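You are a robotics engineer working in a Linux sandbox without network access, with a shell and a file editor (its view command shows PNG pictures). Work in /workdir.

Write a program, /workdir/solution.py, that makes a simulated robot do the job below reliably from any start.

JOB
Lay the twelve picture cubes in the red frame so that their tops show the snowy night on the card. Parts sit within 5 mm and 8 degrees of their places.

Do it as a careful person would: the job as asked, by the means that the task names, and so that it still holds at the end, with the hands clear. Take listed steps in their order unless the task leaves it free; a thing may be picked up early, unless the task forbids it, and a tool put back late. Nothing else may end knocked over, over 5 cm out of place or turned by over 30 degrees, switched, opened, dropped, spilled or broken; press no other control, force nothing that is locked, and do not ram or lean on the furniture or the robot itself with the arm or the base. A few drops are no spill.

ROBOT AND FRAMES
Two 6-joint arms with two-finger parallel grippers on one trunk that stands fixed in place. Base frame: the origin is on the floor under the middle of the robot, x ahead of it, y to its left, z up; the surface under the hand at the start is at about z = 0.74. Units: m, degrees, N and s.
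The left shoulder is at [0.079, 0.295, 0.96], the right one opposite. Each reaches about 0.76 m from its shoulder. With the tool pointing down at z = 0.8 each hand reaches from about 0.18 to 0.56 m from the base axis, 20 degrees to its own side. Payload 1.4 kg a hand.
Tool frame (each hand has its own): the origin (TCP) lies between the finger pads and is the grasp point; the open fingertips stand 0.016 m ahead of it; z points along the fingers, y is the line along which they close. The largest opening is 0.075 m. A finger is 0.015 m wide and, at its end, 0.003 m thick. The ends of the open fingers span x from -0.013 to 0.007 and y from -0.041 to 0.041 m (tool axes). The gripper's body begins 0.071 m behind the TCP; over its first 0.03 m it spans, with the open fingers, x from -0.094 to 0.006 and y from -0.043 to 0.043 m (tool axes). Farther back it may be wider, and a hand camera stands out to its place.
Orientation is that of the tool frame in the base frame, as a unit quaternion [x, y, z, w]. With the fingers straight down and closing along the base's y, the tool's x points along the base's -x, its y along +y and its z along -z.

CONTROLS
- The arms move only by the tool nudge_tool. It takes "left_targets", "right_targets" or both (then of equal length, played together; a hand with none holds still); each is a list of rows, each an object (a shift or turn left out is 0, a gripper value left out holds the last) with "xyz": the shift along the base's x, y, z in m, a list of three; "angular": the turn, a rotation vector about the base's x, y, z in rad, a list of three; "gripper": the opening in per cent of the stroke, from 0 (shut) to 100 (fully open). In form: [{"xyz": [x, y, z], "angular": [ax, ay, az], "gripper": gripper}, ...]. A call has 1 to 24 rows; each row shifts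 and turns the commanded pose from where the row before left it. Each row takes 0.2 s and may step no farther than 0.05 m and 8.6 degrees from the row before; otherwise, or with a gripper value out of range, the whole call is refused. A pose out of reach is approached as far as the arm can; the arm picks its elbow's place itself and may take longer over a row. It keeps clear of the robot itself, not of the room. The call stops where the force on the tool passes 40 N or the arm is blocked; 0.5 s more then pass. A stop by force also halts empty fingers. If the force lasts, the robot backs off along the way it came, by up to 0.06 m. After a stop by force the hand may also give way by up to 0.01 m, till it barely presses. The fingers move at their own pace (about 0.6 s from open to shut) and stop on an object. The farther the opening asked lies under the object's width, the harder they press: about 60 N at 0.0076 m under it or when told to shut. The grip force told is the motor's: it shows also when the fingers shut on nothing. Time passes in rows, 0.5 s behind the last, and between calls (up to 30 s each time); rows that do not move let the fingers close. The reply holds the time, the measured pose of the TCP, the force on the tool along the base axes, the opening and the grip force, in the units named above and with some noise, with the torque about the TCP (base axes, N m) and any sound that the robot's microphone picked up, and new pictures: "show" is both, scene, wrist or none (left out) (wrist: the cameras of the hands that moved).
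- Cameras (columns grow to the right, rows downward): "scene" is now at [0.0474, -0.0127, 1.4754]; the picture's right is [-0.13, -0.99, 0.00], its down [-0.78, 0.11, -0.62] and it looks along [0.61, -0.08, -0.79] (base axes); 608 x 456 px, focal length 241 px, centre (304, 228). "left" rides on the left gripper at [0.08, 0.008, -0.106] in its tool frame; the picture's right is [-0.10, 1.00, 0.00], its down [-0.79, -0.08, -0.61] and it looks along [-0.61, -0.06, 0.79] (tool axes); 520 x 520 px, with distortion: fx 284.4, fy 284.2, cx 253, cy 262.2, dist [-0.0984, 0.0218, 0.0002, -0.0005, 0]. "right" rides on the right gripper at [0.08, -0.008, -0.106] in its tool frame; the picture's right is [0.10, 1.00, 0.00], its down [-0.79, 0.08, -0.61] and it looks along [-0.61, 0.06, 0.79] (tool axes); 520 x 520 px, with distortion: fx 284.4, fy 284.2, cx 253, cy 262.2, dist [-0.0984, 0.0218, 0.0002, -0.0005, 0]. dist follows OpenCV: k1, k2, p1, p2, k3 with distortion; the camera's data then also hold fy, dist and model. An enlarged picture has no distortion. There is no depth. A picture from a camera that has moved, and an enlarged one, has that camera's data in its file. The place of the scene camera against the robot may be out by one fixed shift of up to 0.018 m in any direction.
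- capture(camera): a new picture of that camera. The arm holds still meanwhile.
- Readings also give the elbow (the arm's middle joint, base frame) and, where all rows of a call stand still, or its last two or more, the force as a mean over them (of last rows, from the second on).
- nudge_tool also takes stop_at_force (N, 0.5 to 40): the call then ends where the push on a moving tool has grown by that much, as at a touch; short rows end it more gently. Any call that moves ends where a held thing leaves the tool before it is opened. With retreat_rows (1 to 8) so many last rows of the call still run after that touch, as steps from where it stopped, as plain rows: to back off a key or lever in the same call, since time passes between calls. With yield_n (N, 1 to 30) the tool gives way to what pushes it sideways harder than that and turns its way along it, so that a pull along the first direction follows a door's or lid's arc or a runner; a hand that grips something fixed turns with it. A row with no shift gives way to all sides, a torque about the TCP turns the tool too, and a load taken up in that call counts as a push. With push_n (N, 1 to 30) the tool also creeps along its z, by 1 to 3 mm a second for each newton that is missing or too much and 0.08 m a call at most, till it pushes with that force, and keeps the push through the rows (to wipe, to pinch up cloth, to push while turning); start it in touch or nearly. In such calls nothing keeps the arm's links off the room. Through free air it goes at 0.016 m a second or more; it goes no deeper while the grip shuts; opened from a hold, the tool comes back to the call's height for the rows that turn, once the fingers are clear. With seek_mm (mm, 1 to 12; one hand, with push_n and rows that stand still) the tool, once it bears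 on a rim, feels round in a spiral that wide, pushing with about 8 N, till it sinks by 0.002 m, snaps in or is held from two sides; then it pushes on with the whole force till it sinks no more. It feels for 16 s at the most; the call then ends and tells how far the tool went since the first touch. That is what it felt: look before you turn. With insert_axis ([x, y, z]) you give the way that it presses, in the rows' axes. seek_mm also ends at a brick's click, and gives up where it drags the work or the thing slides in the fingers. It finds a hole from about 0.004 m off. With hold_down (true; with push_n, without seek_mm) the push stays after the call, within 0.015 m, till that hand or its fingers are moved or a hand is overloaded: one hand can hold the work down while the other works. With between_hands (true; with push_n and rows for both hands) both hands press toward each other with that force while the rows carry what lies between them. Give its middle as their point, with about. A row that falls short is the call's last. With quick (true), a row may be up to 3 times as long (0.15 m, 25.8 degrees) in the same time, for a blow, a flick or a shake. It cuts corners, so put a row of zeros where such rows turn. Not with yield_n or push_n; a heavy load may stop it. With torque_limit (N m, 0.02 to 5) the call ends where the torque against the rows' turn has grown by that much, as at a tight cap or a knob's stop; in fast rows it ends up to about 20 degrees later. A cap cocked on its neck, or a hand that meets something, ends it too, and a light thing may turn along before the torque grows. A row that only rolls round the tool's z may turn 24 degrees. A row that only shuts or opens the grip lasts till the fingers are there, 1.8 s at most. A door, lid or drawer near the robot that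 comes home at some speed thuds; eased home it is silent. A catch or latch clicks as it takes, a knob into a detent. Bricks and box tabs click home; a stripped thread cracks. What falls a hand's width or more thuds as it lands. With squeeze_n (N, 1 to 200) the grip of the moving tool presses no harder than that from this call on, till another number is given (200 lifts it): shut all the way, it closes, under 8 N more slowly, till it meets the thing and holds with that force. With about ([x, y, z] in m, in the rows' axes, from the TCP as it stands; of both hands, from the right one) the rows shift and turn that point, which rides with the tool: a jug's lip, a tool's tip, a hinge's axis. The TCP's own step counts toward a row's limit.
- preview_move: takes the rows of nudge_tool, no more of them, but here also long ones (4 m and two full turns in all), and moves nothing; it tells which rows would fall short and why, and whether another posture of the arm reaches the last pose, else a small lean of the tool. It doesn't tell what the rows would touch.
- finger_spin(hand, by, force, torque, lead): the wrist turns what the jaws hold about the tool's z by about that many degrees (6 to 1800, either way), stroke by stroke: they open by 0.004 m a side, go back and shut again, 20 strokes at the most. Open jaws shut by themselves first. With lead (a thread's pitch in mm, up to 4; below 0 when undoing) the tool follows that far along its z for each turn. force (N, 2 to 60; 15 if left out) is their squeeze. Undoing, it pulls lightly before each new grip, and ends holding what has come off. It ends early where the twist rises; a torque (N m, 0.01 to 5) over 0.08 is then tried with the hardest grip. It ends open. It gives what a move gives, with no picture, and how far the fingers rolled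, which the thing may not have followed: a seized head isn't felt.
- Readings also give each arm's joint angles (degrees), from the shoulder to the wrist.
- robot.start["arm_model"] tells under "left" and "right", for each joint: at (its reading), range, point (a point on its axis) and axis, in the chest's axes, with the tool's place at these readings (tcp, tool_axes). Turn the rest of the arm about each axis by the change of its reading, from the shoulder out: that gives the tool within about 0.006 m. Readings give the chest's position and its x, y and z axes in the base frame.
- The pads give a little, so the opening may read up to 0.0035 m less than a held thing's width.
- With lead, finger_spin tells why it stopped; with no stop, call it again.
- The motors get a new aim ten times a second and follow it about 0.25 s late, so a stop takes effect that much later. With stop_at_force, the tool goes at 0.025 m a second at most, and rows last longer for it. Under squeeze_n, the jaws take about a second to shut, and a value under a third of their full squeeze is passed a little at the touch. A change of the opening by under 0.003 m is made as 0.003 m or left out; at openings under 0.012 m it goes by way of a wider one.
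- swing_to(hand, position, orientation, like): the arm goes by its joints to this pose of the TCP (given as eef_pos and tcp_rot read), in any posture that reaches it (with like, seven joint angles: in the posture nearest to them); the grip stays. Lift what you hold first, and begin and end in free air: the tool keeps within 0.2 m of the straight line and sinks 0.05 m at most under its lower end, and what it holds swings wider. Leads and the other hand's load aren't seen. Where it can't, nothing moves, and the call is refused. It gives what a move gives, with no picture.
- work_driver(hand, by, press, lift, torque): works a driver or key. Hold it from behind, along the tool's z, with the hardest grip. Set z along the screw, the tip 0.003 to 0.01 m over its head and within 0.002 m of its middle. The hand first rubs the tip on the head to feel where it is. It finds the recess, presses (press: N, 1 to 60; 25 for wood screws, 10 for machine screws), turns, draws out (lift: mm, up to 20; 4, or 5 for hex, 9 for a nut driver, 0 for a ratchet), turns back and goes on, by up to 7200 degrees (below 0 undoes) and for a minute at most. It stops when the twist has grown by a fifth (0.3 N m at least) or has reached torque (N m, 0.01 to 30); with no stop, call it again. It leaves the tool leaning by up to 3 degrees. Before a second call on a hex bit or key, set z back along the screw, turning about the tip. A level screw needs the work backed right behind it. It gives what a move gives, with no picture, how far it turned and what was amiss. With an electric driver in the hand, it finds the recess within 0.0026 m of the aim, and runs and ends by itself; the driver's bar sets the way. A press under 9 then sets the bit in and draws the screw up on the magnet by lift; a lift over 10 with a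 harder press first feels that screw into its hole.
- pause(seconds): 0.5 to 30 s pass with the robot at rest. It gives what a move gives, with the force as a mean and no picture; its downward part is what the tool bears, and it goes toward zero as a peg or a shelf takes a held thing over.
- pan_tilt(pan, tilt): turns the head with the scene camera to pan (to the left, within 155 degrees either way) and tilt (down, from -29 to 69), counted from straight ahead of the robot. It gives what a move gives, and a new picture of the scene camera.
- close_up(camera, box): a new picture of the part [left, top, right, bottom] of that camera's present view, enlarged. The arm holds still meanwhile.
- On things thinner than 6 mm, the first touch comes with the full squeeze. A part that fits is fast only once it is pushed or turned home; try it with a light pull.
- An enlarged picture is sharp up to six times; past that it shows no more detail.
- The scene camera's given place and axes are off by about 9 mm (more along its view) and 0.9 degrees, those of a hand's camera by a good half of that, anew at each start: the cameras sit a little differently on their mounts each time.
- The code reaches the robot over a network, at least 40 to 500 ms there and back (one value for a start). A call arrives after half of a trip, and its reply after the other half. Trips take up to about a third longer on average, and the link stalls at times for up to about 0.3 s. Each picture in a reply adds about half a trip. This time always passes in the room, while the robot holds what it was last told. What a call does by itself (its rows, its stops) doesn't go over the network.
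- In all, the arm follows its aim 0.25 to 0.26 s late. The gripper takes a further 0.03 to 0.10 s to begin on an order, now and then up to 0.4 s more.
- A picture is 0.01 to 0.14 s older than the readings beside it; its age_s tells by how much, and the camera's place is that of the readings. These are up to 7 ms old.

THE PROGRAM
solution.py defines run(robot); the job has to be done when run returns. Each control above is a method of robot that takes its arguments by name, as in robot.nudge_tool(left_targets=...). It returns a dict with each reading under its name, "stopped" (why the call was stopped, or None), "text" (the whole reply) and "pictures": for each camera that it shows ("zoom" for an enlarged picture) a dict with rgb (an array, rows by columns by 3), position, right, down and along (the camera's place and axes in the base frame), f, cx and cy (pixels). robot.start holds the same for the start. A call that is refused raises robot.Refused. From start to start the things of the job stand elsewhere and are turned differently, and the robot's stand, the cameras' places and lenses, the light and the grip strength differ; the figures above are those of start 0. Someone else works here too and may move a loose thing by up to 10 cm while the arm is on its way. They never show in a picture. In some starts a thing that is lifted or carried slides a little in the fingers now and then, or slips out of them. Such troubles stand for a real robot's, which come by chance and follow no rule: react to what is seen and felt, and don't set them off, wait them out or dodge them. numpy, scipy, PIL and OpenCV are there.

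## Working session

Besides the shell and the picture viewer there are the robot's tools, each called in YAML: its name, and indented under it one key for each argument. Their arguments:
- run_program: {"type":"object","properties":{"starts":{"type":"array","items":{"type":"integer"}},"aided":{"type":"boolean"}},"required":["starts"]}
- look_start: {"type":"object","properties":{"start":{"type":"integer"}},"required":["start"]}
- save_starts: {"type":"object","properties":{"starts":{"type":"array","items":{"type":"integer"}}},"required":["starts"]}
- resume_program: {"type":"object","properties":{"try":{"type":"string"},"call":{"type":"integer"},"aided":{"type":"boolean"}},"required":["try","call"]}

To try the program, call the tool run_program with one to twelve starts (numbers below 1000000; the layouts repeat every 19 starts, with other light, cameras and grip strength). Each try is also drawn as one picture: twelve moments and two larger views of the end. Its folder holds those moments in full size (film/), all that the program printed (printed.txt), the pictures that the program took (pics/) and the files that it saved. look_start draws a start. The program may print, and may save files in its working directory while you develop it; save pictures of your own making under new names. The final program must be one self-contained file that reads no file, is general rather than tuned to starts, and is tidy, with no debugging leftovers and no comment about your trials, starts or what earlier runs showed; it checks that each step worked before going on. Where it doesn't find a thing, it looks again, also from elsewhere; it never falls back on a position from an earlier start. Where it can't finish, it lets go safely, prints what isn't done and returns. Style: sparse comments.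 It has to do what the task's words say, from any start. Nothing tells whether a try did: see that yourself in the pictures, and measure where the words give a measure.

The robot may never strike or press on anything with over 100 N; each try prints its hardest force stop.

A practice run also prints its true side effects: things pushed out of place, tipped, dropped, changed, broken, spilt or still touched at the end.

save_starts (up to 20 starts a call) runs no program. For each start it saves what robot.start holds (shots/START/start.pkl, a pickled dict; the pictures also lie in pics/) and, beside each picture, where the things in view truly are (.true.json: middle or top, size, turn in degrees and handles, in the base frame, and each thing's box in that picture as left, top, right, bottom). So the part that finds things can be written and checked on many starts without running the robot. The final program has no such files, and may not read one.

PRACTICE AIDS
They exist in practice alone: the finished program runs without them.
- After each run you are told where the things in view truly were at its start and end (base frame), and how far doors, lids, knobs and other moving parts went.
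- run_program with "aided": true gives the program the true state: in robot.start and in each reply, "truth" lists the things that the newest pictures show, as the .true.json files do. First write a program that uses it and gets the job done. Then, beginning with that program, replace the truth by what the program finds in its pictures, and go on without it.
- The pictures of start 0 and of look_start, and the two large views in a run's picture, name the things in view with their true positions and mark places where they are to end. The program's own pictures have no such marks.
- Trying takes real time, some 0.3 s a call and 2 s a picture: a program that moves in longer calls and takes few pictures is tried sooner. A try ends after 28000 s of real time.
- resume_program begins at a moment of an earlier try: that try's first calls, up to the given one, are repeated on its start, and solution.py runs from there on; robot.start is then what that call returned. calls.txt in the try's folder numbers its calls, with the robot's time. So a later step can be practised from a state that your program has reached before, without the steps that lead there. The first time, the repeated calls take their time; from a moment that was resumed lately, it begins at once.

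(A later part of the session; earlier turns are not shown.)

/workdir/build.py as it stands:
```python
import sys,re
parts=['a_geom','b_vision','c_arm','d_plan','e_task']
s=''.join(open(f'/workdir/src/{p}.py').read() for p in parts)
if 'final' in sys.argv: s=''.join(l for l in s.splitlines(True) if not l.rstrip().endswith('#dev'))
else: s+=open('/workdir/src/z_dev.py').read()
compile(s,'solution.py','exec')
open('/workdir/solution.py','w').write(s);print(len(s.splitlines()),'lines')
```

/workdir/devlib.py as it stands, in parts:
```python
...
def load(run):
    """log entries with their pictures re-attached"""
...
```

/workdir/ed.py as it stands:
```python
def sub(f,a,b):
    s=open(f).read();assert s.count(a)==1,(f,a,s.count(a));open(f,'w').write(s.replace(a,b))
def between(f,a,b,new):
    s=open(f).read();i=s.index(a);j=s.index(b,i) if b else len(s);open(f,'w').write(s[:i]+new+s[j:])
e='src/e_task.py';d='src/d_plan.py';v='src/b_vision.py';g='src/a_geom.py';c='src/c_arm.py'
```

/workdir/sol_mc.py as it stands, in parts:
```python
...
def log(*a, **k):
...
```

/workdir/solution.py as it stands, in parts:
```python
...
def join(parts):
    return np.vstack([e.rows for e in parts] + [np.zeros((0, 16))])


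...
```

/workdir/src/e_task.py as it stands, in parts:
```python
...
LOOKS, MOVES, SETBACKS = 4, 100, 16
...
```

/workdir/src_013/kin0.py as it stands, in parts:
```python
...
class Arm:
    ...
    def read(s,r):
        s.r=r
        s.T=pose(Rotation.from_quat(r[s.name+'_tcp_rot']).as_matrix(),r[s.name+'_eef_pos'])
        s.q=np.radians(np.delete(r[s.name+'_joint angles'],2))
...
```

View /workdir/v/a.png

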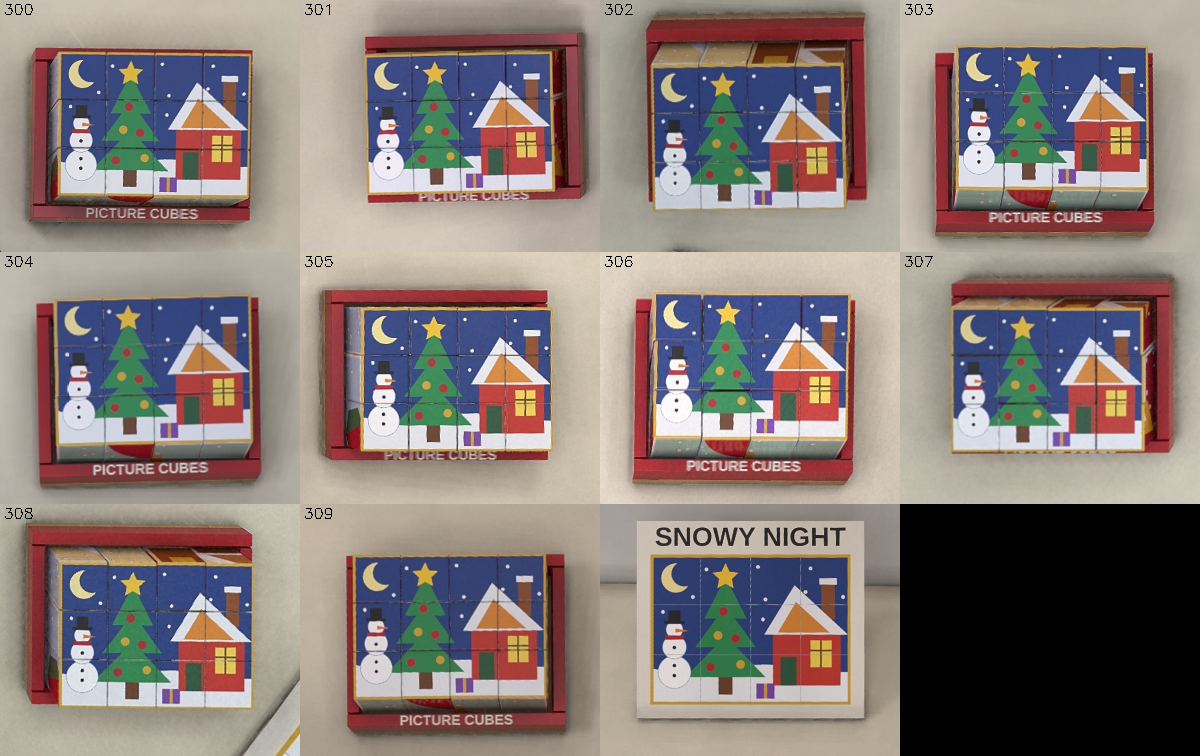

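View /workdir/runs/019_start307/film.png

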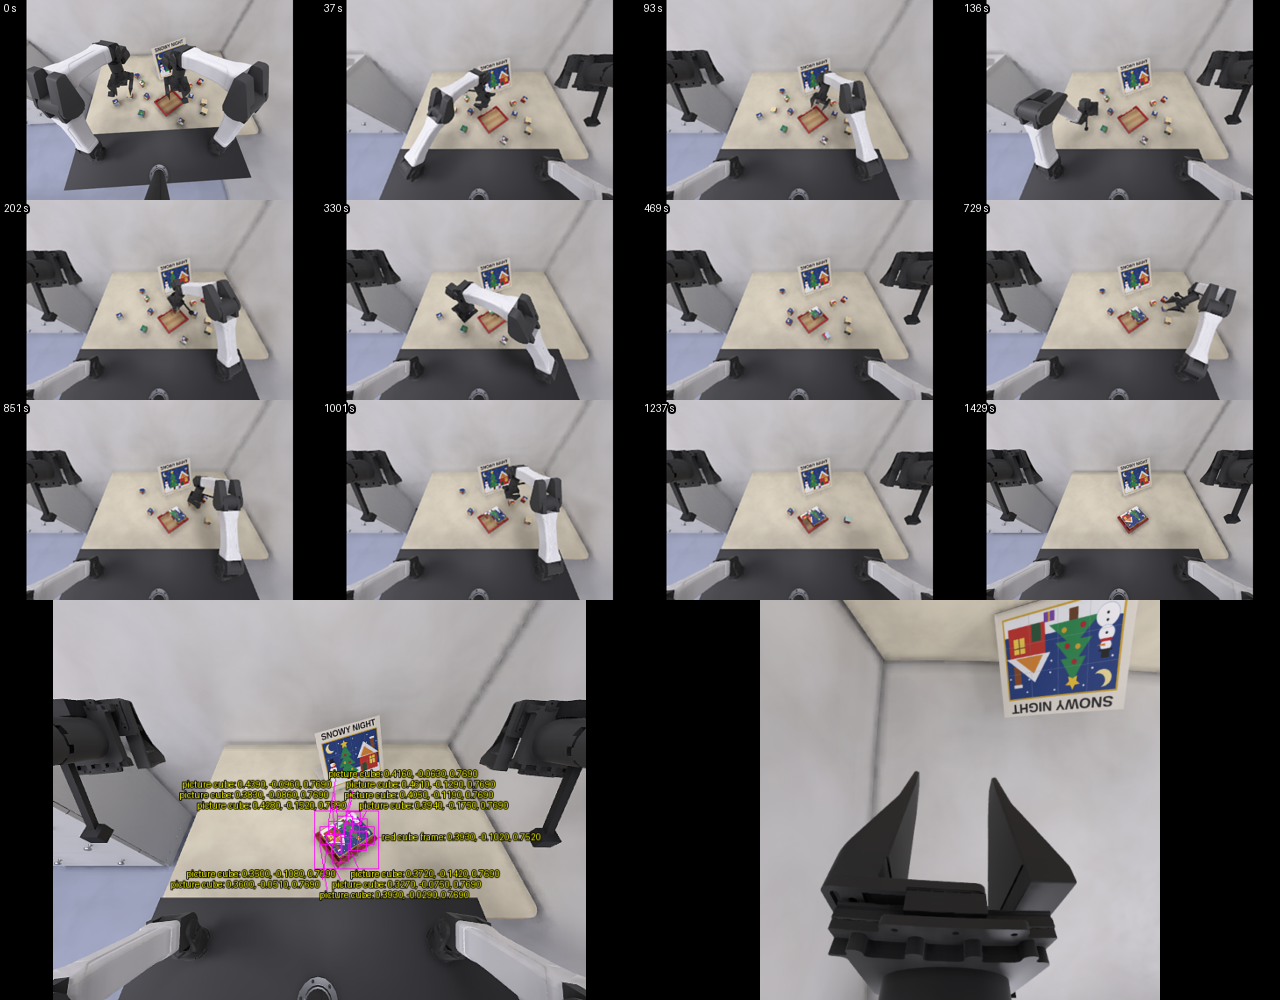

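```bash
cd /workdir && sed -n 1240,1560p solution.py
```

```text
            arm.bias, arm.mount, arm.balance = np.zeros(6), arm.given_mount, 1.0
        view = self.photograph()
        quad = find_card(view)
        if quad is None:
            raise Trouble("the card was not found")
        F = search_frame(view, (0.47, 0), (0.3, 0.5), np.arange(0, 180, 4) * DEG)
        fit = fit_model(view, frame_edges, F, spread(20, (1, 1, 5)), (8, 5, 3, 2))
        if fit.support < 0.4:
            raise Trouble("the frame was not found")
        # The frame's known size shows how far the head's camera is out along its view.
        x, y, _ = on_plane(view, view.project(fit.T[:3, 3]), TABLE)[0]
        F = flat_poses([x, y, yaw_of(fit.T)], TABLE)
        self.scene_fix = F @ inv(fit.T)
        view.T = self.scene_fix @ view.T
        near, far = label_marks(view, F)
        if far > near:
            F = F @ pose(spin(2, math.pi))
        self.tiles, self.colour = Tiles(view, quad), table_colour(view, F[:3, 3])
        self.table = Table(F, card_pose(view, quad), on_plane(view, table_parts(view, self.colour)[0], TABLE)[:, :2])
        # Filling from the farthest corner leaves the tightest places nearest to the arms.
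        self.corner = np.where((F[:3, 3] - (0.06, 0, TABLE)) @ F[:3, :2] > 0, 1, -1)
        self.add_loose(view)

    def clutter(self, view):
        """A mask of what lies on the table, the card apart."""
        mask = table_parts(view, self.colour)[1]
        paint(mask, view, apply(self.table.card, box_corners(CARD_HALF * (1, 1, 0)) + CARD_MIDDLE * (1, 1, 0)), 0, 2)
        return mask

    def is_new(self, s):
        known = any(overlap(c.T, s.T) or (s.tile is not None and c.tile == s.tile) for c in self.table.cubes)
        return len(self.table.cubes) < COUNT and not known

    def add_loose(self, view):
        """Takes note of the cubes that the head sees flat on the table."""
        mask = self.clutter(view)
        paint(mask, view, apply(self.table.frame, box_corners((*OUTER, RIM / 2)) + RIM / 2 * EZ), 0, 2)
        P, covered = within(view, mask, TABLE + HALF, 0.0025, 0.012)
        count, labels = cv2.connectedComponents(covered.astype(np.uint8))
        found = []
        for spots in (P[labels == k][:4000] for k in range(1, count)):
            for score, T in flat_candidates(view, spots, min(3 + len(spots) // 60, 24)):
                if score > 0.3 and not any(s.tile is not None and overlap(s.T, T) for s in found):
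                    found.append(read_cube(view, self.tiles, T, spread((5, 5, 3), (1, 1, 6))))
                    found[-1].support *= score > 0.42
        for s in sorted(found, key=lambda s: -s.merit):
            if (s.tile is not None or s.support > 0.6) and self.is_new(s):
                self.table.cubes.append(Cube(levelled(s.T, TABLE + HALF), s.tile))

    def strays(self, view):
        """Guesses, best first, at cubes that have fallen into the frame or onto something."""
        table, mask = self.table, self.clutter(view)
        plain = [c for c in table.cubes if c.tile is not None and self.tiles.match(view, c.T, c.tile) > 0.8]
        middles = np.array([apply(c.T, HALF * EZ) for c in plain]).reshape(-1, 3)
        for cube in table.cubes:
            if not cube.seated:
                paint(mask, view, apply(cube.T, 0.6 * CORNERS), 0)
            elif cube in plain:
                paint(mask, view, apply(cube.T, CORNERS[1::2] * (0.4, 0.4, 1)), 0)
        fine, coarse = (P[covered] for P, covered in (within(view, mask, TABLE + 0.032, step, 0.01)
                                                      for step in (0.002, 0.0035)))
        others, found = table.others(), []
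        flat, tilted = flat_candidates(view, fine, 80, 0.005, 7 * DEG), tilted_candidates(view, coarse)
        for guesses, tilt, bonus in ((flat, 0.3, 0.25), (tilted, 4, 0)):
            for _, T in guesses:
                T = fit_cube(view, self.tiles, T, None, spread(5, (tilt, tilt, 5)), others).T
                for X in table.rests(T, view.eye):
                    if not hidden(view.eye, middles, [X]).any():
                        s = read_cube(view, self.tiles, X, spread((3, 3, 1), (tilt, tilt, 4)), others)
                        found.append((s.merit + outline_scores(view, s.T[None])[0] + bonus, s))
        found.sort(key=lambda f: -f[0])
        return [s for worth, s in found if worth > 1.3]

    def add_strays(self, view):
        """Takes note of those strays that a hand's camera bears out; one that is in its own cell may stay."""
        refuted, alike = [], np.repeat((0.008, 10 * DEG), 3)
        for s in self.strays(view):
            tried = any(norm(offset(T, named_like(s.T, T)) / alike) < 1 for T in refuted)
            if self.is_new(s) and len(refuted) < 4 and not tried and not self.confirm(Cube(s.T, s.tile)):
                refuted.append(s.T)
        for _ in range(COLS + ROWS):
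            for cube in self.due():
                if near_cell(inv(self.table.frame) @ cube.T, cube.tile):
                    cube.seat(cube.T)

    def sweep(self):
        """Looks for missing cubes with the hands' cameras, first where the trunk is in the head's way."""
        table = self.table
        for point in grid((0.19, 0.38, 0.57), span(0.45, 0.18), [TABLE + HALF]):
            if len(table.cubes) == COUNT:
                return
            arm = self.arms[int(point[1] < 0)]
            q = table.outlooks(arm, point, (0.24, 0.3), (-20, 0, 15, 30))
            if len(q):
                self.travel(arm, q[arm.room(q).argmax()], STROKE)
                view, spots = arm.view(), point + grid(span(0.11, 0.0025), span(0.11, 0.0025), [0])
                spots = spots[(table.room(spots) > 0.015) & view.contains(view.project(spots), 15)]
                for score, T in flat_candidates(view, spots, 3):
                    s = read_cube(view, self.tiles, T, spread((5, 5, 3), (1.2, 1.2, 6)), table.others())
                    if score > 0.42 and s.support > 0.6 and self.is_new(s):
                        self.confirm(Cube(levelled(s.T, TABLE + HALF), s.tile))

    def survey(self):
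        """Finds the frame and every cube afresh."""
        view = self.photograph()
        table = self.table
        fit = self.find_frame(view, table.frame, spread((8, 8, 1), (0.3, 0.3, 4)), 0.14)
        table.move_frame(flat_poses([*fit.T[:2, 3], yaw_of(fit.T)], TABLE))
        quad = find_card(view)
        if quad is not None:
            table.card = card_pose(view, quad)
        before, unseen = table.cubes, []
        table.cubes = [c for c in before if c.seated]
        for cube in table.cubes:
            s = locate_cube(view, self.tiles, cube.T, cube.tile, spread((4, 4, 0.5), (0.5, 0.5, 4)), 0.01, 12 * DEG,
                            table.others(cube))
            if s.match > 0.7 and near_cell(inv(table.frame) @ s.T, cube.tile):
                cube.seat(s.T)
            else:
                unseen.append(cube)
        self.add_loose(view)
        for cube in table.cubes:
            if cube.tile is None:
                for old in before:
                    if old.tile is None and norm(old.T[:3, 3] - cube.T[:3, 3]) < 0.01:
                        cube.T, cube.blank, cube.looks = named_like(cube.T, old.T), old.blank, old.looks
                self.note_faces(view, cube, cube.T)
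        if len(table.cubes) < COUNT:
            self.add_strays(view)
        # A seated cube that wasn't seen counts as still there only if another one covers it.
        gone = [c for c in unseen if not hidden(view.eye, apply(c.T, CORNERS[1::2] * (0.6, 0.6, 1)),
                                                [other.T for other in table.cubes if other.perched]).any()]
        if gone:
            table.cubes = [c for c in table.cubes if c not in gone]
            return self.survey()
        self.sweep()

    def note_faces(self, view, cube, T):
        for k, X in enumerate(T @ pose(FACES)):
            covered = hidden(view.eye, apply(X, CORNERS[1::2] * (0.7, 0.7, 1)), self.table.others(cube)).any()
            cube.blank[k] |= facing(view, X) > 0.4 and not covered
        if cube.blank.all():
            cube.blank[:] = False

    def find_frame(self, view, guess, prior, radius, cubes=(), reach=4 * MM):
        """Fits the frame, with the cubes in it, near the guess; failing that, within the radius."""
        seated = [c for c in self.table.cubes if c.seated]
        riders = [(inv(self.table.frame) @ c.T, self.tiles.model(c.tile, top_only=True), spread(1, 1.5))
                  for c in seated]
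        px = max(reach * view.px_per_m(guess[:3, 3]), 4)
        reaches = px, 0.55 * px, 2.5, 2
        fit = fit_model(view, frame_edges, guess, prior, reaches, cubes, riders=riders)
        if fit.support < 0.6:
            other = fit_model(view, frame_edges, guess, prior, (2 * px, *reaches), cubes, riders=riders)
            fit = max(fit, other, key=lambda f: f.support)
        if fit.support < 0.55 and radius:
            start = search_frame(view, guess[:2, 3], radius, yaw_of(guess) + span(40, 4) * DEG)
            other = fit_model(view, frame_edges, start, spread(12, 3), (1.6 * px, *reaches), cubes, riders=riders)
            fit = max(fit, other, key=lambda f: f.support)
        if fit.support < 0.35:
            raise Trouble("the frame is not where it was")
        for cube, X in zip(seated, fit.riders):
            cube.T = self.table.frame @ X
        return fit

    # ------------------------------------------------------------ calibrating the arms on the frame

    def viewpoints(self, arm, count):
        for distances, pitches in (((0.22, 0.28), (-20, 0, 15, 28)), ((0.22, 0.28, 0.34), (0, 15, 28, 36)),
                                   ((0.28, 0.34, 0.42), (15, 28, 36, 42))):
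            q = self.table.outlooks(arm, self.table.frame[:3, 3], distances, pitches)
            if len(q) >= 2 * count:
                break
        if len(q) < 3:
            raise Trouble(f"the {arm.name} hand can't get a view of the frame")
        q = q[far_apart(q * (2, 1, 1, 1, 1, 0.6), count, norm(q - q.mean(0)).argmin())]
        return q[np.argsort(q[:, 5])]

    def calibrate(self):
        """Finds each arm's joint offsets and its camera's mount from views of the frame and of the fingers."""
        sights, tips = [], []
        first, mounts = self.table.frame, [arm.mount for arm in self.arms]

        def settle(x):
            for arm, mount, y in zip(self.arms, mounts, x[3:].reshape(2, 12)):
                arm.bias, arm.mount = y[:6], moved(mount, y[6:9], y[9:])
            return moved(first, (x[0], x[1], 0), x[2] * EZ)

        def misfit(x):
            F = settle(x)
            out = [x / np.r_[0.012, 0.012, DEG, np.tile(np.repeat((0.6 * DEG, 2.2 * DEG, 0.005, 0.5 * DEG), 3), 2)]]
            for arm, read, seen, weight in sights:
                out.append(weight @ offset(F, tool_pose(arm.side, read + arm.bias) @ arm.mount @ seen))
            for arm, view, P, uv in tips:
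                view.T = arm.mount
                out.append((view.project(P) - uv).ravel() / 0.2)
            return np.concatenate(out)

        x, F = np.zeros(27), first
        for arm in self.arms:
            pictures = []
            for q in self.viewpoints(arm, 6):
                self.travel(arm, q, STROKE)
                if not pictures:
                    arm.balance = self.colour / table_colour(arm.view(), first[:3, 3], 0.15)
                view = arm.view()
                pictures.append(arm.picture["rgb"])
                try:
                    fit = self.find_frame(view, F, spread(15, 3), 0.13, reach=8 * MM)
                except Trouble:
                    continue
                doubt = np.linalg.inv(fit.info + spread(50, 10)) + np.linalg.inv(spread(1.3, 0.35))
                sights.append((arm, arm.read, inv(view.T) @ fit.T, np.linalg.cholesky(np.linalg.inv(doubt)).T))
                x = least_squares(misfit, x, x_scale=0.01).x
                F = settle(x)
                if np.abs(misfit(x)[3:]).max() > 6:
                    raise Trouble("the views of the frame don't agree")
            if sum(sight[0] is arm for sight in sights) < 3:
                raise Trouble(f"the {arm.name} hand's camera does not find the frame")
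            # The fingers alone are dark in every picture.
            view = View(dict(arm.picture, rgb=np.max(pictures, 0)), arm.mount)
            tips.append((arm, view, *fingertips(view, arm.opening)))
            x = least_squares(misfit, x, x_scale=0.01).x
            F = settle(x)
        shift = F @ inv(first)
        self.scene_fix = shift @ self.scene_fix
        self.table.frame, self.table.card = F, shift @ self.table.card
        self.table.outline = self.table.outline @ shift[:2, :2].T + shift[:2, 3]
        for cube in self.table.cubes:
            cube.T = shift @ cube.T

    def prepare(self):
        for pan, tilt in ((0, 54), (-10, 50), (10, 50), (0, 46), (0, 58)):
            try:
                self.first_look(pan, tilt)
                self.calibrate()
                frame = self.table.frame
                self.survey()
                if norm(offset(frame, self.table.frame)[:3]) < 5 * MM:
                    return
                raise Trouble("the frame was moved meanwhile")
            except self.snags as trouble:
                reason = trouble
        raise reason

    # ------------------------------------------------------------ picking up

    def sight(self, arm, cube, guess, doubt, least=0.5):
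        """The cube's pose as the hand's camera shows it, within about `doubt` of the guess."""
        view = arm.view()
        near = [T for T in self.table.others(cube) if norm(T[:3, 3] - guess[:3, 3]) < 0.15]
        near = [guess @ inv(cube.T) @ T for T in near] if cube.perched else near
        tilt = 4 if lean(cube.T) > DEG else 1.2
        s = locate_cube(view, self.tiles, guess, cube.tile, spread((6, 6, 3), (tilt, tilt, 6)), doubt, 16 * DEG, near)
        if s.support < (0.3 if s.match > MATCH else least):
            raise Trouble("a cube is not where it was")
        return s.T

    def examine(self, arm, cube, least=0.5):
        """Brings what is known of a cube up to date from the hand's camera; gives its pose as the arm has it."""
        view, to_arm = arm.view(), np.eye(4)
        if cube.perched:
            fit = self.find_frame(view, self.table.frame, spread(5, 1.5), 0, [cube.T], 7 * MM)
            to_arm = fit.T @ inv(self.table.frame)
        seen = self.sight(arm, cube, to_arm @ cube.T, 0.008 if cube.perched else 0.022, least)
        cube.T = inv(to_arm) @ seen if cube.perched else levelled(seen, TABLE + HALF)
        if cube.tile is None:
            s = read_cube(view, self.tiles, seen, spread((4, 4, 3), (1.2, 1.2, 4)))
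            if s.tile is not None and all(c.tile != s.tile for c in self.table.cubes):
                cube.T, cube.tile = named_like(cube.T, s.T), s.tile
            else:
                self.note_faces(view, cube, seen)
        return seen

    def go_and_see(self, cube, faces, slant):
        """Takes a hand's camera to where it sees most of these faces of a cube; gives the arm, if any can."""
        faces, others, best = cube.T @ pose(faces), self.table.others(cube), (0, None, None)
        for arm in self.arms:
            for q in self.table.outlooks(arm, cube.T[:3, 3], (0.2, 0.25), (-45, -30, -10, 10, 25, 35)):
                eye, middles = (tool_pose(arm.side, q) @ arm.mount)[:3, 3], apply(faces, HALF * EZ)
                facings = (unit(eye - middles) * faces[:, :3, 2]).sum(1) * ~hidden(eye, middles, others)
                worth = np.minimum(facings[facings > slant], 0.7).sum() * (1 + 0.1 * arm.room(q))
                best = max(best, (worth, arm, q), key=lambda b: b[0])
        worth, arm, q = best
        if arm is not None:
            self.travel(arm, q, STROKE)
        return arm

    def look_round(self, cube):
        """Looks for an unknown cube's tile on the sides that have not been seen."""
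        while cube.tile is None and cube.looks < LOOKS:
            cube.looks += 1
            arm = self.go_and_see(cube, FACES[~cube.blank], 0.5)
            if arm is None:
                cube.looks = LOOKS
            else:
                self.examine(arm, cube)

    def confirm(self, cube):
        """Takes note of a cube if a close look bears it out."""
        self.table.cubes.append(cube)
        arm = self.go_and_see(cube, FACES, 0.25)
        try:
            if arm is not None:
                self.examine(arm, cube, 0.7)
        except Trouble:
            self.table.cubes.remove(cube)
            return False
        return True

    def check_hold(self, arm):
        """Measures how the cube sits in the fingers."""
        if not arm.pinching:
            raise Trouble("the fingers have lost the cube")
        view, tile = arm.view(), arm.cube.tile
        view.T = arm.mount
        prior = spread((5, 1.5, 5), (1.5, 8, 1.5))
        best = fit_cube(view, self.tiles, arm.held, tile, prior)
        if best.support < 0.85:
            down = unit(-arm.T[2, :3] * (1, 0, 1))
            slides = grid(np.arange(-0.006, 0.023, 0.0015), span(0.006, 0.002), span(16, 4) * DEG)
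```

```bash
cd /workdir && sed -n 1560,1895p solution.py
```

```text
            slides = grid(np.arange(-0.006, 0.023, 0.0015), span(0.006, 0.002), span(16, 4) * DEG)
            poses = pose(spin(1, slides[:, 2]) @ arm.held[:3, :3],
                         arm.held[:3, 3] + slides[:, :2] @ (down, np.cross(EY, down)))
            for _, T in peaks(poses, outline_scores(view, poses), 8, 0.004, 6 * DEG):
                s = fit_cube(view, self.tiles, T, tile, prior)
                if s.merit > best.merit + 0.05:
                    best = s
        if norm(best.T[:3, 3] - arm.held[:3, 3]) > 2 * MM:
            best = fit_cube(view, self.tiles, best.T, tile, prior)
        if best.support > 0.4:
            arm.held = best.T
        return best.support > 0.4

    def pick(self, step, seen):
        arm, cube = step.arm, step.cube
        above = apply(cube.T, CORNERS)[:, 2].max() + 0.014 - apply(cube.T @ step.grasp, TIP)[2]
        arm.line(raised(seen @ step.grasp, above), look=True)
        for attempt in range(4):
            # A camera that is low down may have another cube in its way.
            if hidden(apply(arm.T, arm.mount[:3, 3]), apply(seen, CORNERS), self.table.others(cube)).mean() < 0.6:
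                seen = self.sight(arm, cube, seen, 0.01)
            miss = offset(arm.T, seen @ step.grasp)
            if abs(miss[2]) < 1.3 * MM and norm(miss[:2]) < 3 * MM and norm(miss[3:]) < 3 * DEG or attempt == 3:
                break
            arm.line(seen @ step.grasp, 0.012, look=True)
        if norm(miss[:3]) > 7 * MM:
            raise Trouble("the fingers don't get round the cube")
        arm.grip(EDGE - 0.008)
        arm.cube, arm.held = cube, inv(arm.T) @ seen
        if not arm.on_corners:
            arm.held = squared(arm.held)
        if not arm.pinching:
            raise Trouble("the fingers did not close on the cube")
        arm.lift(HOVER)
        self.check_hold(arm)

    # ------------------------------------------------------------ putting down

    def let_go(self, arm, by, height=HOVER):
        arm.grip(max(arm.opening, EDGE - MM) + by)
        arm.cube = arm.held = None
        arm.lift(height)

    def set_down(self, arm, tool):
        cube = arm.cube
        self.travel(arm, joints(arm.side, raised(tool, HOVER)))
        self.check_hold(arm)
        tool = raised(tool, TABLE - MM - apply(tool @ arm.held, CORNERS)[:, 2].min())
        # Until the cube is down, the spot counts as taken by something unseen.
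        self.table.cubes.append(Cube(levelled(tool @ arm.held, TABLE + HALF), None))
        arm.line(raised(tool, 0.012), 0.012, exact=False)
        if arm.T[2, 3] - tool[2, 3] > 0.025:
            raise Trouble("something is under the cube")
        arm.line(tool, 0.006, exact=False)
        cube.T = self.table.cubes.pop().T
        self.let_go(arm, 0.019)
        self.examine(arm, cube)

    def put_away(self, arm):
        """Sets the held cube on the handiest free spot."""
        spots, risk = self.table.free_spots(arm.cube)
        spot, yaw, tilt = grid(range(len(spots)), YAWS, span(40, 10) * DEG).T
        spot = spot.astype(int)
        R = spin(2, yaw) @ (levelled(arm.T @ arm.held, 0) @ inv(arm.held))[:3, :3] @ spin(1, tilt)
        tools = pose(R, spots[spot] + on_edge(tilt)[:, None] * EZ - R @ arm.held[:3, 3])
        cost = (self.table.effort(arm, tools, arm.opening + 0.019, arm.cube) + risk[spot] + 10 * np.abs(tilt)
                + 3 * norm(tools[:, :3, 3] - arm.T[:3, 3]))
        if not np.isfinite(cost).any():
            raise Trouble("no free spot for the cube in the hand")
        self.set_down(arm, tools[cost.argmin()])

    # ------------------------------------------------------------ the order of work

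    def due(self):
        """The loose cubes whose neighbours on the filled side are in."""
        done = {c.tile for c in self.table.cubes if c.seated}
        return [c for c in self.table.cubes if not c.seated and c.tile is not None
                and all(n is None or n in done for n in neighbours(c.tile, self.corner))]

    def plan(self, cubes, aside=False):
        """The best step for one of these cubes; tighter and twisted grasps are tried if the plain ones are poor."""
        steps = []
        for opening, twists, good in ((0.06, [0], 4.6), (0.05, [0], 4.6), (0.06, [-12, 12], 4.6),
                                      (0.068, [-24, 24], np.inf)):
            planner = Planner(self.table, self.arms, opening, twists)
            if not aside:
                steps += filter(None, map(planner.direct, cubes))
            if all(s.cost > 1.9 for s in steps):
                steps += filter(None, (planner.by_stages(c, aside) for c in cubes))
            if any(s.cost < good for s in steps):
                return min(steps, key=lambda s: s.cost)
        return None

    def fetch(self, cubes):
        """A last resort for cubes whose faces the fingers can't get at: a grasp across two corners."""
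        planner = Planner(self.table, self.arms, 0.066, [-37, 37, 45])
        return min(filter(None, map(planner.anyhow, cubes)), key=lambda s: s.cost, default=None)

    def next_step(self):
        loose = [c for c in self.table.cubes if not c.seated]
        perched = [c for c in loose if c.perched]
        if perched:
            return self.plan(perched, aside=True) or self.fetch(perched)
        wanted = self.due() + [c for c in loose if c.tile is None]
        crowding = [c for c in loose if any(0 < norm(c.T[:3, 3] - w.T[:3, 3]) < 0.09 for w in wanted)]
        return self.plan(self.due()) or self.plan(wanted) or self.plan(crowding, aside=True) or self.fetch(wanted)

    def carry_out(self, step):
        arm, cube = step.arm, step.cube
        self.table.failed.append((arm, cube.T @ step.grasp))
        self.travel(arm, joints(arm.side, raised(cube.T @ step.grasp, HOVER)), step.opening)
        tile, seen = cube.tile, self.examine(arm, cube)
        tool = cube.T @ step.grasp
        if cube.tile == tile:
            if not np.isfinite(self.table.effort(arm, tool[None], step.opening, cube, 0.4)[0]):
                return
            self.pick(step, seen)
            slid = np.abs(apply(inv(arm.held), TIP)).max() > HALF - 3.5 * MM
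            if slid or step.fetch or arm.on_corners:
                self.put_away(arm)
            elif step.to is None:
                Placing(self, arm).carry_out()
            else:
                self.set_down(arm, step.to)
        self.table.failed.pop()

    def withdraw(self, arm):
        """Gets the hand clear and empty."""
        height = max(TABLE + 0.125 - arm.T[2, 3], 0.005)
        if arm.pinching:
            arm.lift(height)
            self.put_away(arm)
        elif arm.cube is not None or height > 0.005:
            self.let_go(arm, 0.011, height)

    def undone(self):
        """The squares of the card that, at the last look, had no cube well within the tolerance."""
        misses = {c.tile: offset(self.table.frame @ cell(c.tile), c.T) for c in self.table.cubes if c.seated}
        return [tile for tile in range(COUNT)
                if tile not in misses or norm(misses[tile][:3]) > 4.5 * MM or norm(misses[tile][3:]) > 7 * DEG]

    def work(self):
        """Makes one move after another; after any setback, and at the end, the table is looked over afresh."""
        self.prepare()
        setbacks, stale, fresh = 0, False, True
        for _ in range(MOVES):
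            try:
                if stale:
                    for arm in self.arms:
                        self.withdraw(arm)
                    self.survey()
                    stale, fresh = False, True
                if fresh and not self.undone():
                    return
                for cube in self.table.cubes:
                    self.look_round(cube)
                step = self.next_step()
                if step is not None:
                    fresh = False
                    self.carry_out(step)
                elif fresh:
                    setbacks += 4
                    raise Trouble("no cube that is needed can be found and taken")
                else:
                    stale = True
            except self.snags as trouble:
                setbacks, stale = setbacks + 1, True
                if setbacks > SETBACKS:
                    raise
        raise Trouble("it takes too many moves")

    def leave(self, arm):
        """Puts down whatever the hand still holds, if need be just where it is, and parks the arm."""
        try:
            self.withdraw(arm)
        except self.snags:
            if arm.pinching:
                tools = np.array([raised(arm.T, -depth) for depth in np.arange(0, 0.3, 0.002)])
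                free = self.table.clearance(arm, joints(arm.side, tools), arm.opening, arm.cube, arm.held) > MM
                arm.line(tools[free.argmin()], 0.006, exact=False)
            self.let_go(arm, 0.019)
        self.park(arm)


def near_cell(T, tile):
    """Whether a cube, given in the frame's axes, lies flat and so near its cell that its neighbours will square it."""
    d = offset(cell(tile), T)
    return norm(d[:2]) < 0.014 and abs(d[2]) < 3.5 * MM and norm(d[3:5]) < 8 * DEG and abs(d[5]) < 18 * DEG


def overlap(A, B):
    return norm(A[:3, 3] - B[:3, 3]) < 0.034


def squared(held):
    """A cube's pose in the tool frame once the fingers have centred it and lie flat on it."""
    axis = max(AXES @ held[:3, :3].T, key=lambda a: a[1])
    return moved(held, -held[1, 3] * EY, np.cross(axis, EY))


def neighbours(tile, way):
    """The tiles next to this one along the frame's x and y, in the given directions; None for a wall."""
    row, col = divmod(tile, COLS)
    return [r * COLS + c if 0 <= r < ROWS and 0 <= c < COLS else None
            for r, c in ((row, col + way[0]), (row - way[1], col))]


class Placing:
    """Lowers a held cube beside its neighbours and nudges it up to them, by sight.

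    Lateral positions count from where the cube lies when all are packed into the first corner, away from it.
    """

    def __init__(self, job, arm):
        self.job, self.arm, self.cube, self.table = job, arm, arm.cube, job.table
        self.away = -job.corner
        self.packed = moved(cell(self.cube.tile), np.r_[job.corner * PLAY / 2, 0])
        self.first, self.last = (np.array([n is None for n in neighbours(self.cube.tile, way)])
                                 for way in (job.corner, self.away))
        self.F, self.held = self.table.frame, arm.held
        self.error = self.lateral = self.bottom = None

    def tool(self, lateral, bottom):
        return self.F @ moved(self.packed, np.r_[self.away * lateral, bottom - FLOOR]) @ inv(self.arm.held)

    def observe(self, first=False):
        arm = self.arm
        if not self.job.check_hold(arm):
            raise Trouble("the cube can't be made out in the fingers")
        if norm(offset(self.held, arm.held)[3:]) > 15 * DEG:
            raise Trouble("the cube has turned in the fingers")
        prior, radius, reach = (spread(5, 1.5), 0.13, 7 * MM) if first else (spread((3, 3, 1.5), 0.6), 0, 4 * MM)
        self.F = self.job.find_frame(arm.view(), self.F, prior, radius, [arm.T @ arm.held], reach).T
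        self.table.move_frame(flat_poses([*self.F[:2, 3], yaw_of(self.F)], TABLE))
        self.error = offset(self.packed, inv(self.F) @ arm.T @ arm.held)
        self.lateral, self.bottom = self.away * self.error[:2], self.error[2] + FLOOR

    def go(self, lateral, bottom):
        self.arm.line(self.tool(lateral, bottom), 0.008, look=True, touching=bottom < FLOOR + EDGE)
        self.observe()

    def steer(self, lateral, bottom, under, over, tries=4):
        """Moves, and corrects until the cube is level, at the height and at most so far under or over the aim."""
        for attempt in range(tries):
            self.go(lateral, bottom)
            miss = self.lateral - lateral
            if ((miss > -under).all() and (miss < over).all() and abs(self.bottom - bottom) < 2 * MM
                    and np.abs(self.error[3:]).max() < (1.4 + 0.3 * attempt) * DEG):
                return

    def protrusion(self):
        """How far the cubes on the filled side stand out into this cell."""
        out = np.zeros(2)
        for other in self.table.cubes:
            if other.seated:
                P = (apply(inv(self.table.frame) @ other.T, CORNERS) - self.packed[:3, 3])[:, :2] * self.away
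                for axis in (0, 1):
                    if P[:, axis].mean() < -HALF and abs(P[:, 1 - axis].mean() - HALF / 2) < EDGE:
                        out[axis] = max(out[axis], P[:, axis].max() + HALF)
        return out

    def release_height(self):
        """The lowest the cube's bottom can go with the fingers clear of the other cubes."""
        bottoms = FLOOR + np.arange(0.0015, 0.035, 0.0005)
        tools = self.table.frame @ inv(self.F) @ np.array([self.tool(0, b) for b in bottoms])
        free = self.table.clearance(self.arm, joints(self.arm.side, tools), EDGE + 0.006, self.cube) > 1.4 * MM
        return bottoms[np.flatnonzero(~free).max(initial=0)]

    def pass_neighbours(self):
        top = FLOOR + EDGE
        for gap in (4.5 * MM, 7 * MM, 10 * MM):
            wide = self.protrusion() + gap
            if not self.first.all():
                self.steer(wide, top + 0.005, 1.5 * MM, 4 * MM)
            self.go(wide, RIM + 0.005)
            if self.bottom < top - 0.008:
                return
            self.go(self.lateral, top + 0.008)
        raise Trouble("the cube does not go down beside its neighbours")

    def pass_rim(self, bottom):
        for push in (0, 1.2 * MM, 2.4 * MM):
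            lateral = np.where(self.last, 0.6 * MM - push, self.protrusion() + 3 * MM)
            if self.last.any() or push:
                under, over = np.where(self.last, 4 * MM, 2 * MM), np.where(self.last, 1.6 * MM + push, 4 * MM)
                self.steer(lateral, RIM + 0.004, under, over)
            # Rubbing on its neighbours may hold the cube up a little.
            for lower in (0, 2.5 * MM):
                self.go(lateral, bottom - lower)
                if self.bottom < max(bottom + 2 * MM, RIM - CHAMFER):
                    return
            self.go(self.lateral, RIM + 0.004)
        raise Trouble("the cube does not go down into the frame")

    def carry_out(self):
        job, arm = self.job, self.arm
        job.travel(arm, joints(arm.side, self.tool(4.5 * MM, FLOOR + EDGE + 0.022)))
        self.observe(first=True)
        if norm(self.lateral - 4.5 * MM) > 0.025:
            raise Trouble("the frame has been moved")
        self.pass_neighbours()
        bottom = self.release_height()
        self.pass_rim(bottom)
        # A cube let go against the rim's chamfer would be kicked away by it.
        snug = np.where(self.first & (bottom > RIM - CHAMFER - MM), 0.8 * MM, -0.3 * MM)
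        self.steer(snug, bottom, 3 * MM, 1.3 * MM, 3)
        job.let_go(arm, 0.009, 0.05)
        self.verify()

    def verify(self):
        job, cube, view = self.job, self.cube, self.arm.view()
        self.F = job.find_frame(view, self.F, spread(3, 0.8), 0, [self.F @ self.packed]).T
        others = [self.F @ inv(self.table.frame) @ c.T for c in self.table.cubes if c.seated]
        self.table.move_frame(flat_poses([*self.F[:2, 3], yaw_of(self.F)], TABLE))
        prior = spread((4, 4, 2), (2, 2, 4))
        s = locate_cube(view, job.tiles, self.F @ self.packed, cube.tile, prior, 0.012, 16 * DEG, others)
        cube.T = self.table.frame @ inv(self.F) @ s.T
        if s.match < MATCH or not near_cell(inv(self.F) @ s.T, cube.tile):
            raise Trouble("the cube does not sit in its place")
        cube.seat(cube.T)


def run(robot):
    job = Job(robot)
    try:
        job.work()
        print("All twelve cubes lie in the frame and show the card.")
    except Exception as trouble:
        undone = range(COUNT) if job.table is None else job.undone()
        squares = ", ".join(f"row {tile // COLS + 1} column {tile % COLS + 1}" for tile in undone)
        print(f"Not finished: {trouble}. Not in place: {squares or 'none known, but the last check is missing'}.")
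        for arm in job.arms:
            try:
                job.leave(arm)
            except job.snags as trouble:
                print(f"The {arm.name} arm could not be parked: {trouble}.")
```

```bash
cd /workdir && grep -n "except self.snags as trouble" -A5 src/e_task.py; grep -n "slid" src/e_task.py; grep -n "Trouble(" src/c_arm.py; sed -n 1,40p src/e_task.py
```

```text
299:            except self.snags as trouble:
300-                log('TROUBLE', trouble)  #dev
301-                reason = trouble
302-        raise reason
303-
304-    # ------------------------------------------------------------ picking up
--
553:            except self.snags as trouble:
554-                log('TROUBLE', trouble)  #dev
555-                setbacks, stale = setbacks + 1, True
556-                if setbacks > SETBACKS:
557-                    raise
558-        raise Trouble("it takes too many moves")
382:            slides = grid(np.arange(-0.006, 0.023, 0.0015), span(0.006, 0.002), span(16, 4) * DEG)
383:            poses = pose(spin(1, slides[:, 2]) @ arm.held[:3, :3],
384:                         arm.held[:3, 3] + slides[:, :2] @ (down, np.cross(EY, down)))
504:            slid = np.abs(apply(inv(arm.held), TIP)).max() > HALF - 3.5 * MM
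505:            if slid or step.fetch or arm.on_corners:
135:                    raise Trouble(f"the {self.name} arm was stopped: {reply['stopped'] or 'out of reach'}")
160:            raise Trouble(f"out of the {self.name} arm's reach")


# ---------------------------------------------------------------- the job

LOOKS, MOVES, SETBACKS = 4, 100, 16


class Job:
    def __init__(self, robot):
        self.robot = robot
        self.arms = [Arm(robot, "left"), Arm(robot, "right")]
        self.table = self.tiles = self.colour = self.corner = self.head = None
        self.scene_fix = np.eye(4)
        # A picture that can't be made sense of shows as an error in the numerics.
        self.snags = Trouble, robot.Refused, ValueError, cv2.error

    # ------------------------------------------------------------ getting about

    def travel(self, arm, goal, opening=None):
        for other in self.arms:
            if other is not arm:
                self.park(other)
        width = arm.opening if opening is None else opening
        arm.follow(self.table.route(arm, goal, width, arm.cube), True, opening)

    def park(self, arm):
        if np.abs(arm.q - PARK).max() > 8 * DEG:
            if self.table is None:
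                arm.follow(in_rows(arm, np.linspace(arm.q, PARK, 60)))
            else:
                arm.follow(self.table.route(arm, PARK, arm.opening))

    # ------------------------------------------------------------ looking over the table

    def photograph(self):
        """A sharp picture of the whole table from the head."""
        for arm in self.arms:
            self.park(arm)
        uv = self.head.project(np.array([(x, y, z) for x, z in ((0.16, TABLE), (0.87, 1.0)) for y in (-0.64, 0.64)]))
        low, high = np.maximum(uv.min(0), 0), np.minimum(uv.max(0), self.head.size)
```

```bash
cd /workdir && python3 - <<'E'
s=open('solution.py').read().split('\n')
i=[k for k,l in enumerate(s) if l.startswith('class Arm')][0]
print('\n'.join(s[i-8:i+175]))
E
```

```text
    """Balls (x, y, z, radius) that cover the hand, in the tool frame."""
    fingers = finger_points(opening).reshape(-1, 3)
    body = [(x, y, -80, 17) for x in (-80, -45, -9) for y in (-28, 0, 28)]
    rest = [(-44, 0, -118, 32), (-44, 0, -166, 58), (88, 8 * side, -117, 20), (55, 4 * side, -127, 14),
            (20, 0, -132, 14)]
    return np.vstack([np.c_[fingers, np.zeros(len(fingers))], np.array(body + rest) * MM])


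class Arm:
    """One arm. Poses are true ones: the joints' offsets and their friction are allowed for in here."""

    def __init__(self, robot, name):
        self.robot, self.name, self.side = robot, name, 1 if name == "left" else -1
        self.bias = np.zeros(6)
        self.balance = 1.0
        self.cube = self.held = None
        self.take(robot.start)
        self.aim = self.read_pose
        self.mount = self.given_mount = inv(self.read_pose) @ camera_pose(self.picture)

    def take(self, reply):
        R = Rotation.from_quat(reply[self.name + "_tcp_rot"]).as_matrix()
        self.read_pose = pose(R, reply[self.name + "_eef_pos"])
        self.read = joints(self.side, self.read_pose)
        self.opening = reply[self.name + "_opening"]
        self.picture = reply.get("pictures", {}).get(self.name)

    @property
    def q(self):
        return self.read + self.bias

    @property
    def T(self):
        return tool_pose(self.side, self.q)

    @property
    def pinching(self):
        return self.held is not None and -0.005 < self.opening - EDGE * np.abs(self.held[1, :3]).sum() < 0.004

    @property
    def on_corners(self):
        return self.opening > EDGE + 0.01

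    def room(self, q):
        """How far postures are from the joints' limits and from a straight elbow."""
        read = q - self.bias
        bend = np.minimum(q, read)[..., 2] - STRAIGHT
        return np.minimum(np.minimum(read - LOW, HIGH - read).min(-1), 0.5 * (bend - 10 * DEG))

    def view(self):
        if self.picture is None:
            self.picture = self.robot.capture(camera=self.name)["pictures"][self.name]
        view = View(self.picture, self.T @ self.mount, self.balance)
        parts = [np.vstack(pair) for finger in finger_points(self.opening) for pair in zip(finger, finger[1:])]
        for part in parts + [grid((-0.094, 0.006), (-0.045, 0.045), (-0.062, -0.1))]:
            paint(view.free, view, apply(self.T, part), 0, 3)
        return view

    def send(self, aims, look=False, opening=None):
        rows = []
        for a, b in zip([self.aim] + list(aims), aims):
            step = offset(a, b)
            count = int(max(norm(step[:3]) / 0.049, norm(step[3:]) / (8.5 * DEG))) + 1
            rows += [{"xyz": (step[:3] / count).tolist(), "angular": (step[3:] / count).tolist()} for _ in range(count)]
        if opening is not None:
            rows[0]["gripper"] = float(np.clip(100 * opening / STROKE, 0, 100))
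        self.aim = aims[-1]
        for k in range(0, len(rows), 24):
            reply = self.robot.nudge_tool(**{self.name + "_targets": rows[k:k + 24]},
                                          **({"show": "wrist"} if look and k + 24 >= len(rows) else {}))
            self.take(reply)
            if reply["stopped"] or "out of reach" in reply["text"]:
                self.aim = self.read_pose
                if reply["stopped"] or norm(offset(self.aim, aims[-1])[:3]) > 0.012:
                    raise Trouble(f"the {self.name} arm was stopped: {reply['stopped'] or 'out of reach'}")
                return

    def follow(self, path, look=False, opening=None, exact=True, touching=False):
        """Goes through postures, aiming ahead on the way; an exact move ends by rocking the joints into place."""
        aimed = path + LAG * np.clip(np.diff(np.vstack([self.q, path]), axis=0) / (0.15 * DEG), -1, 1)
        if exact:
            aimed = np.vstack([aimed, path[-1] + ROCKING])
        aimed = np.clip(aimed - self.bias, LOW + DEG, HIGH - DEG)
        aimed[:, 2] = np.maximum(aimed[:, 2], STRAIGHT + 6 * DEG)
        self.send(list(tool_pose(self.side, np.vstack([aimed, aimed[-1]]))), look, opening)
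        if exact and not touching:
            # What is left now is sag, which the next moves allow for.
            left = offset(self.aim, self.read_pose)
            left *= 0.5 / max(1, norm(left[:3]) / 0.008, norm(left[3:]) / (2 * DEG))
            self.aim = moved(self.aim, left[:3], left[3:])

    def line(self, T, step=0.015, **how):
        start = self.T
        d = offset(start, T)
        count = int(max(norm(d[:3]) / step, norm(d[3:]) / (4 * DEG))) + 1
        poses = [moved(start, d[:3] * t, d[3:] * t) for t in np.arange(1, count + 1) / count]
        path = joints(self.side, np.array(poses))
        if self.room(path[-1]) < min(0, self.room(self.q)) - 2 * DEG:
            raise Trouble(f"out of the {self.name} arm's reach")
        self.follow(path, **how)

    def lift(self, height):
        """Goes up, and back toward the shoulder if the arm would be too short."""
        back = unit(((0.06, 0.3 * self.side, 0) - self.T[:3, 3]) * (1, 1, 0))
        ends = np.array([moved(self.T, height * EZ + d * back) for d in (0, 0.005, 0.01, 0.02, 0.04, -0.02, -0.04)])
        room = np.minimum(self.room(joints(self.side, ends)), 2 * DEG)
        self.line(ends[room.argmax()], 0.02, look=True, exact=False)

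    def grip(self, opening, rows=3):
        self.send([self.aim] * rows, opening=opening)


def fingertips(view, opening):
    """Where the two fingers end, in the tool frame and in the picture. The view is in the tool frame."""
    tips = np.array([(0.005, sign * (opening / 2 + 0.0015), TIP[2]) for sign in (-1, 1)])
    found = []
    for tip in tips:
        uv = view.project(tip)
        up = unit(view.project(tip + MM * EZ) - uv)
        steps = span(0.018, 0.0001) * view.px_per_m(tip)
        at = uv + steps[:, None, None] * up + steps[:, None] * (-up[1], up[0])
        light = view.sample(at, view.rgb.max(-1))
        dark = light < (np.percentile(light[:60], 5) + np.median(light[-60:])) / 2
        _, labels, stats, _ = cv2.connectedComponentsWithStats(dark.astype(np.uint8))
        finger = labels == 1 + stats[1:, cv2.CC_STAT_AREA].argmax()
        end = np.flatnonzero(finger.sum(1) > 12).max()
        found.append(at[end, round(np.flatnonzero(finger[end - 5]).mean())])
    return tips, np.array(found)


# ---------------------------------------------------------------- planning

HOVER = 0.07
DEPTH = 0.0095
MIDDLE = np.array([-0.003, 0, 0.011])
YAWS = np.arange(24) * 15 * DEG
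PITCHES = np.arange(-40, 61, 5) * DEG
AXES = np.vstack([np.eye(3), -np.eye(3)])
PLAY = 2 * INNER - EDGE * np.array([COLS, ROWS])
TRUNK = pose(p=(-0.05, 0, 0.6)), np.array([0.216, 0.436, 0.318])


class Cube:
    """If the tile is known, the pose's z face carries it. Blank marks the faces seen to carry none."""

    def __init__(self, T, tile):
        self.T, self.tile = T, tile
        self.seated = False
        self.blank, self.looks = np.zeros(len(FACES), bool), 0

    def seat(self, T):
        self.T, self.seated = levelled(T, TABLE + FLOOR + HALF), True

    @property
    def perched(self):
        return not self.seated and self.T[2, 3] > TABLE + HALF + 2 * MM


def cell(tile):
    row, col = divmod(tile, COLS)
    return pose(p=((col - (COLS - 1) / 2) * EDGE, ((ROWS - 1) / 2 - row) * EDGE, FLOOR + HALF))


class Table:
    """What stands where."""

    def __init__(self, frame, card, outline):
        self.frame, self.card, self.outline = frame, card, outline
        self.cubes = []
        self.failed = []

    def move_frame(self, F):
        for cube in self.cubes:
            if cube.seated:
                cube.T = F @ inv(self.frame) @ cube.T
        self.frame = F

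    def others(self, skip=None):
        return [c.T for c in self.cubes if c is not skip]

    def boxes(self, skip=None):
        wall, middle = (OUTER - INNER) / 2, (OUTER + INNER) / 2
        out = [(T, HALF) for T in self.others(skip)]
```

```bash
cd /workdir && python3 - <<'E'
from ed import *
sub(e,'''                log('TROUBLE', trouble)  #dev
                reason = trouble
''','''                log('TROUBLE', trouble)  #dev
                print(f"Looking again, as {trouble}.")
                reason = trouble
''')
sub(e,'''                log('TROUBLE', trouble)  #dev
                setbacks, stale = setbacks + 1, True
                if setbacks > SETBACKS:
                    raise
''','''                log('TROUBLE', trouble)  #dev
                setbacks, stale = setbacks + 1, True
                if setbacks > SETBACKS:
                    raise
                print(f"Looking again, as {trouble}.")
''')
E
sed -n 498,516p src/e_task.py; python3 - <<'E'
import pickle,glob
s=set()
for r in glob.glob('/workdir/runs/01[58]*/dev.pkl'):
    for n,a,k in pickle.load(open(r,'rb')):
        if not k and a[0]=='TROUBLE': s.add(str(a[1]))
print(*s,sep='\n')
E
```

```text
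        tile, seen = cube.tile, self.examine(arm, cube)
        tool = cube.T @ step.grasp
        if cube.tile == tile:
            if not np.isfinite(self.table.effort(arm, tool[None], step.opening, cube, 0.4)[0]):
                log('REPLAN')  #dev
                return
            self.pick(step, seen)
            slid = np.abs(apply(inv(arm.held), TIP)).max() > HALF - 3.5 * MM
            if slid or step.fetch or arm.on_corners:
                log('SLID')  #dev
                self.put_away(arm)
            elif step.to is None:
                Placing(self, arm).carry_out()
            else:
                self.set_down(arm, step.to)
        self.table.failed.pop()

    def withdraw(self, arm):
        """Gets the hand clear and empty."""
a cube is not where it was
the left arm was stopped: stopped in row 5 (left hand): the held thing left the tool; the commanded pose is now the measured one
the right arm was stopped: stopped in row 4 (right hand): the held thing left the tool; the commanded pose is now the measured one
the right arm was stopped: stopped in row 7 (right hand): the held thing left the tool; the commanded pose is now the measured one
the right arm was stopped: stopped in row 6 (right hand): the held thing left the tool; the commanded pose is now the measured one
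the card was not found
the frame is not where it was
the right arm was stopped: stopped in row 5 (right hand): the held thing left the tool; the commanded pose is now the measured one
```

```bash
cd /workdir && python3 - <<'E'
from ed import *
sub(e,'''            if slid or step.fetch or arm.on_corners:
''','''            if slid:
                print("The cube has slid in the fingers; setting it down to take it anew.")
            if slid or step.fetch or arm.on_corners:
''')
sub(c,'''f"the {self.name} arm was stopped: {reply['stopped'] or 'out of reach'}"''','''f"the {self.name} arm fell short ({reply['stopped'] or 'out of reach'})"''')
E
python3 build.py final && python3 -c "import solution" && awk 'length>120' solution.py | wc -l; grep -n "log(\|#dev" solution.py | head
```

```text
1899 lines
0
```

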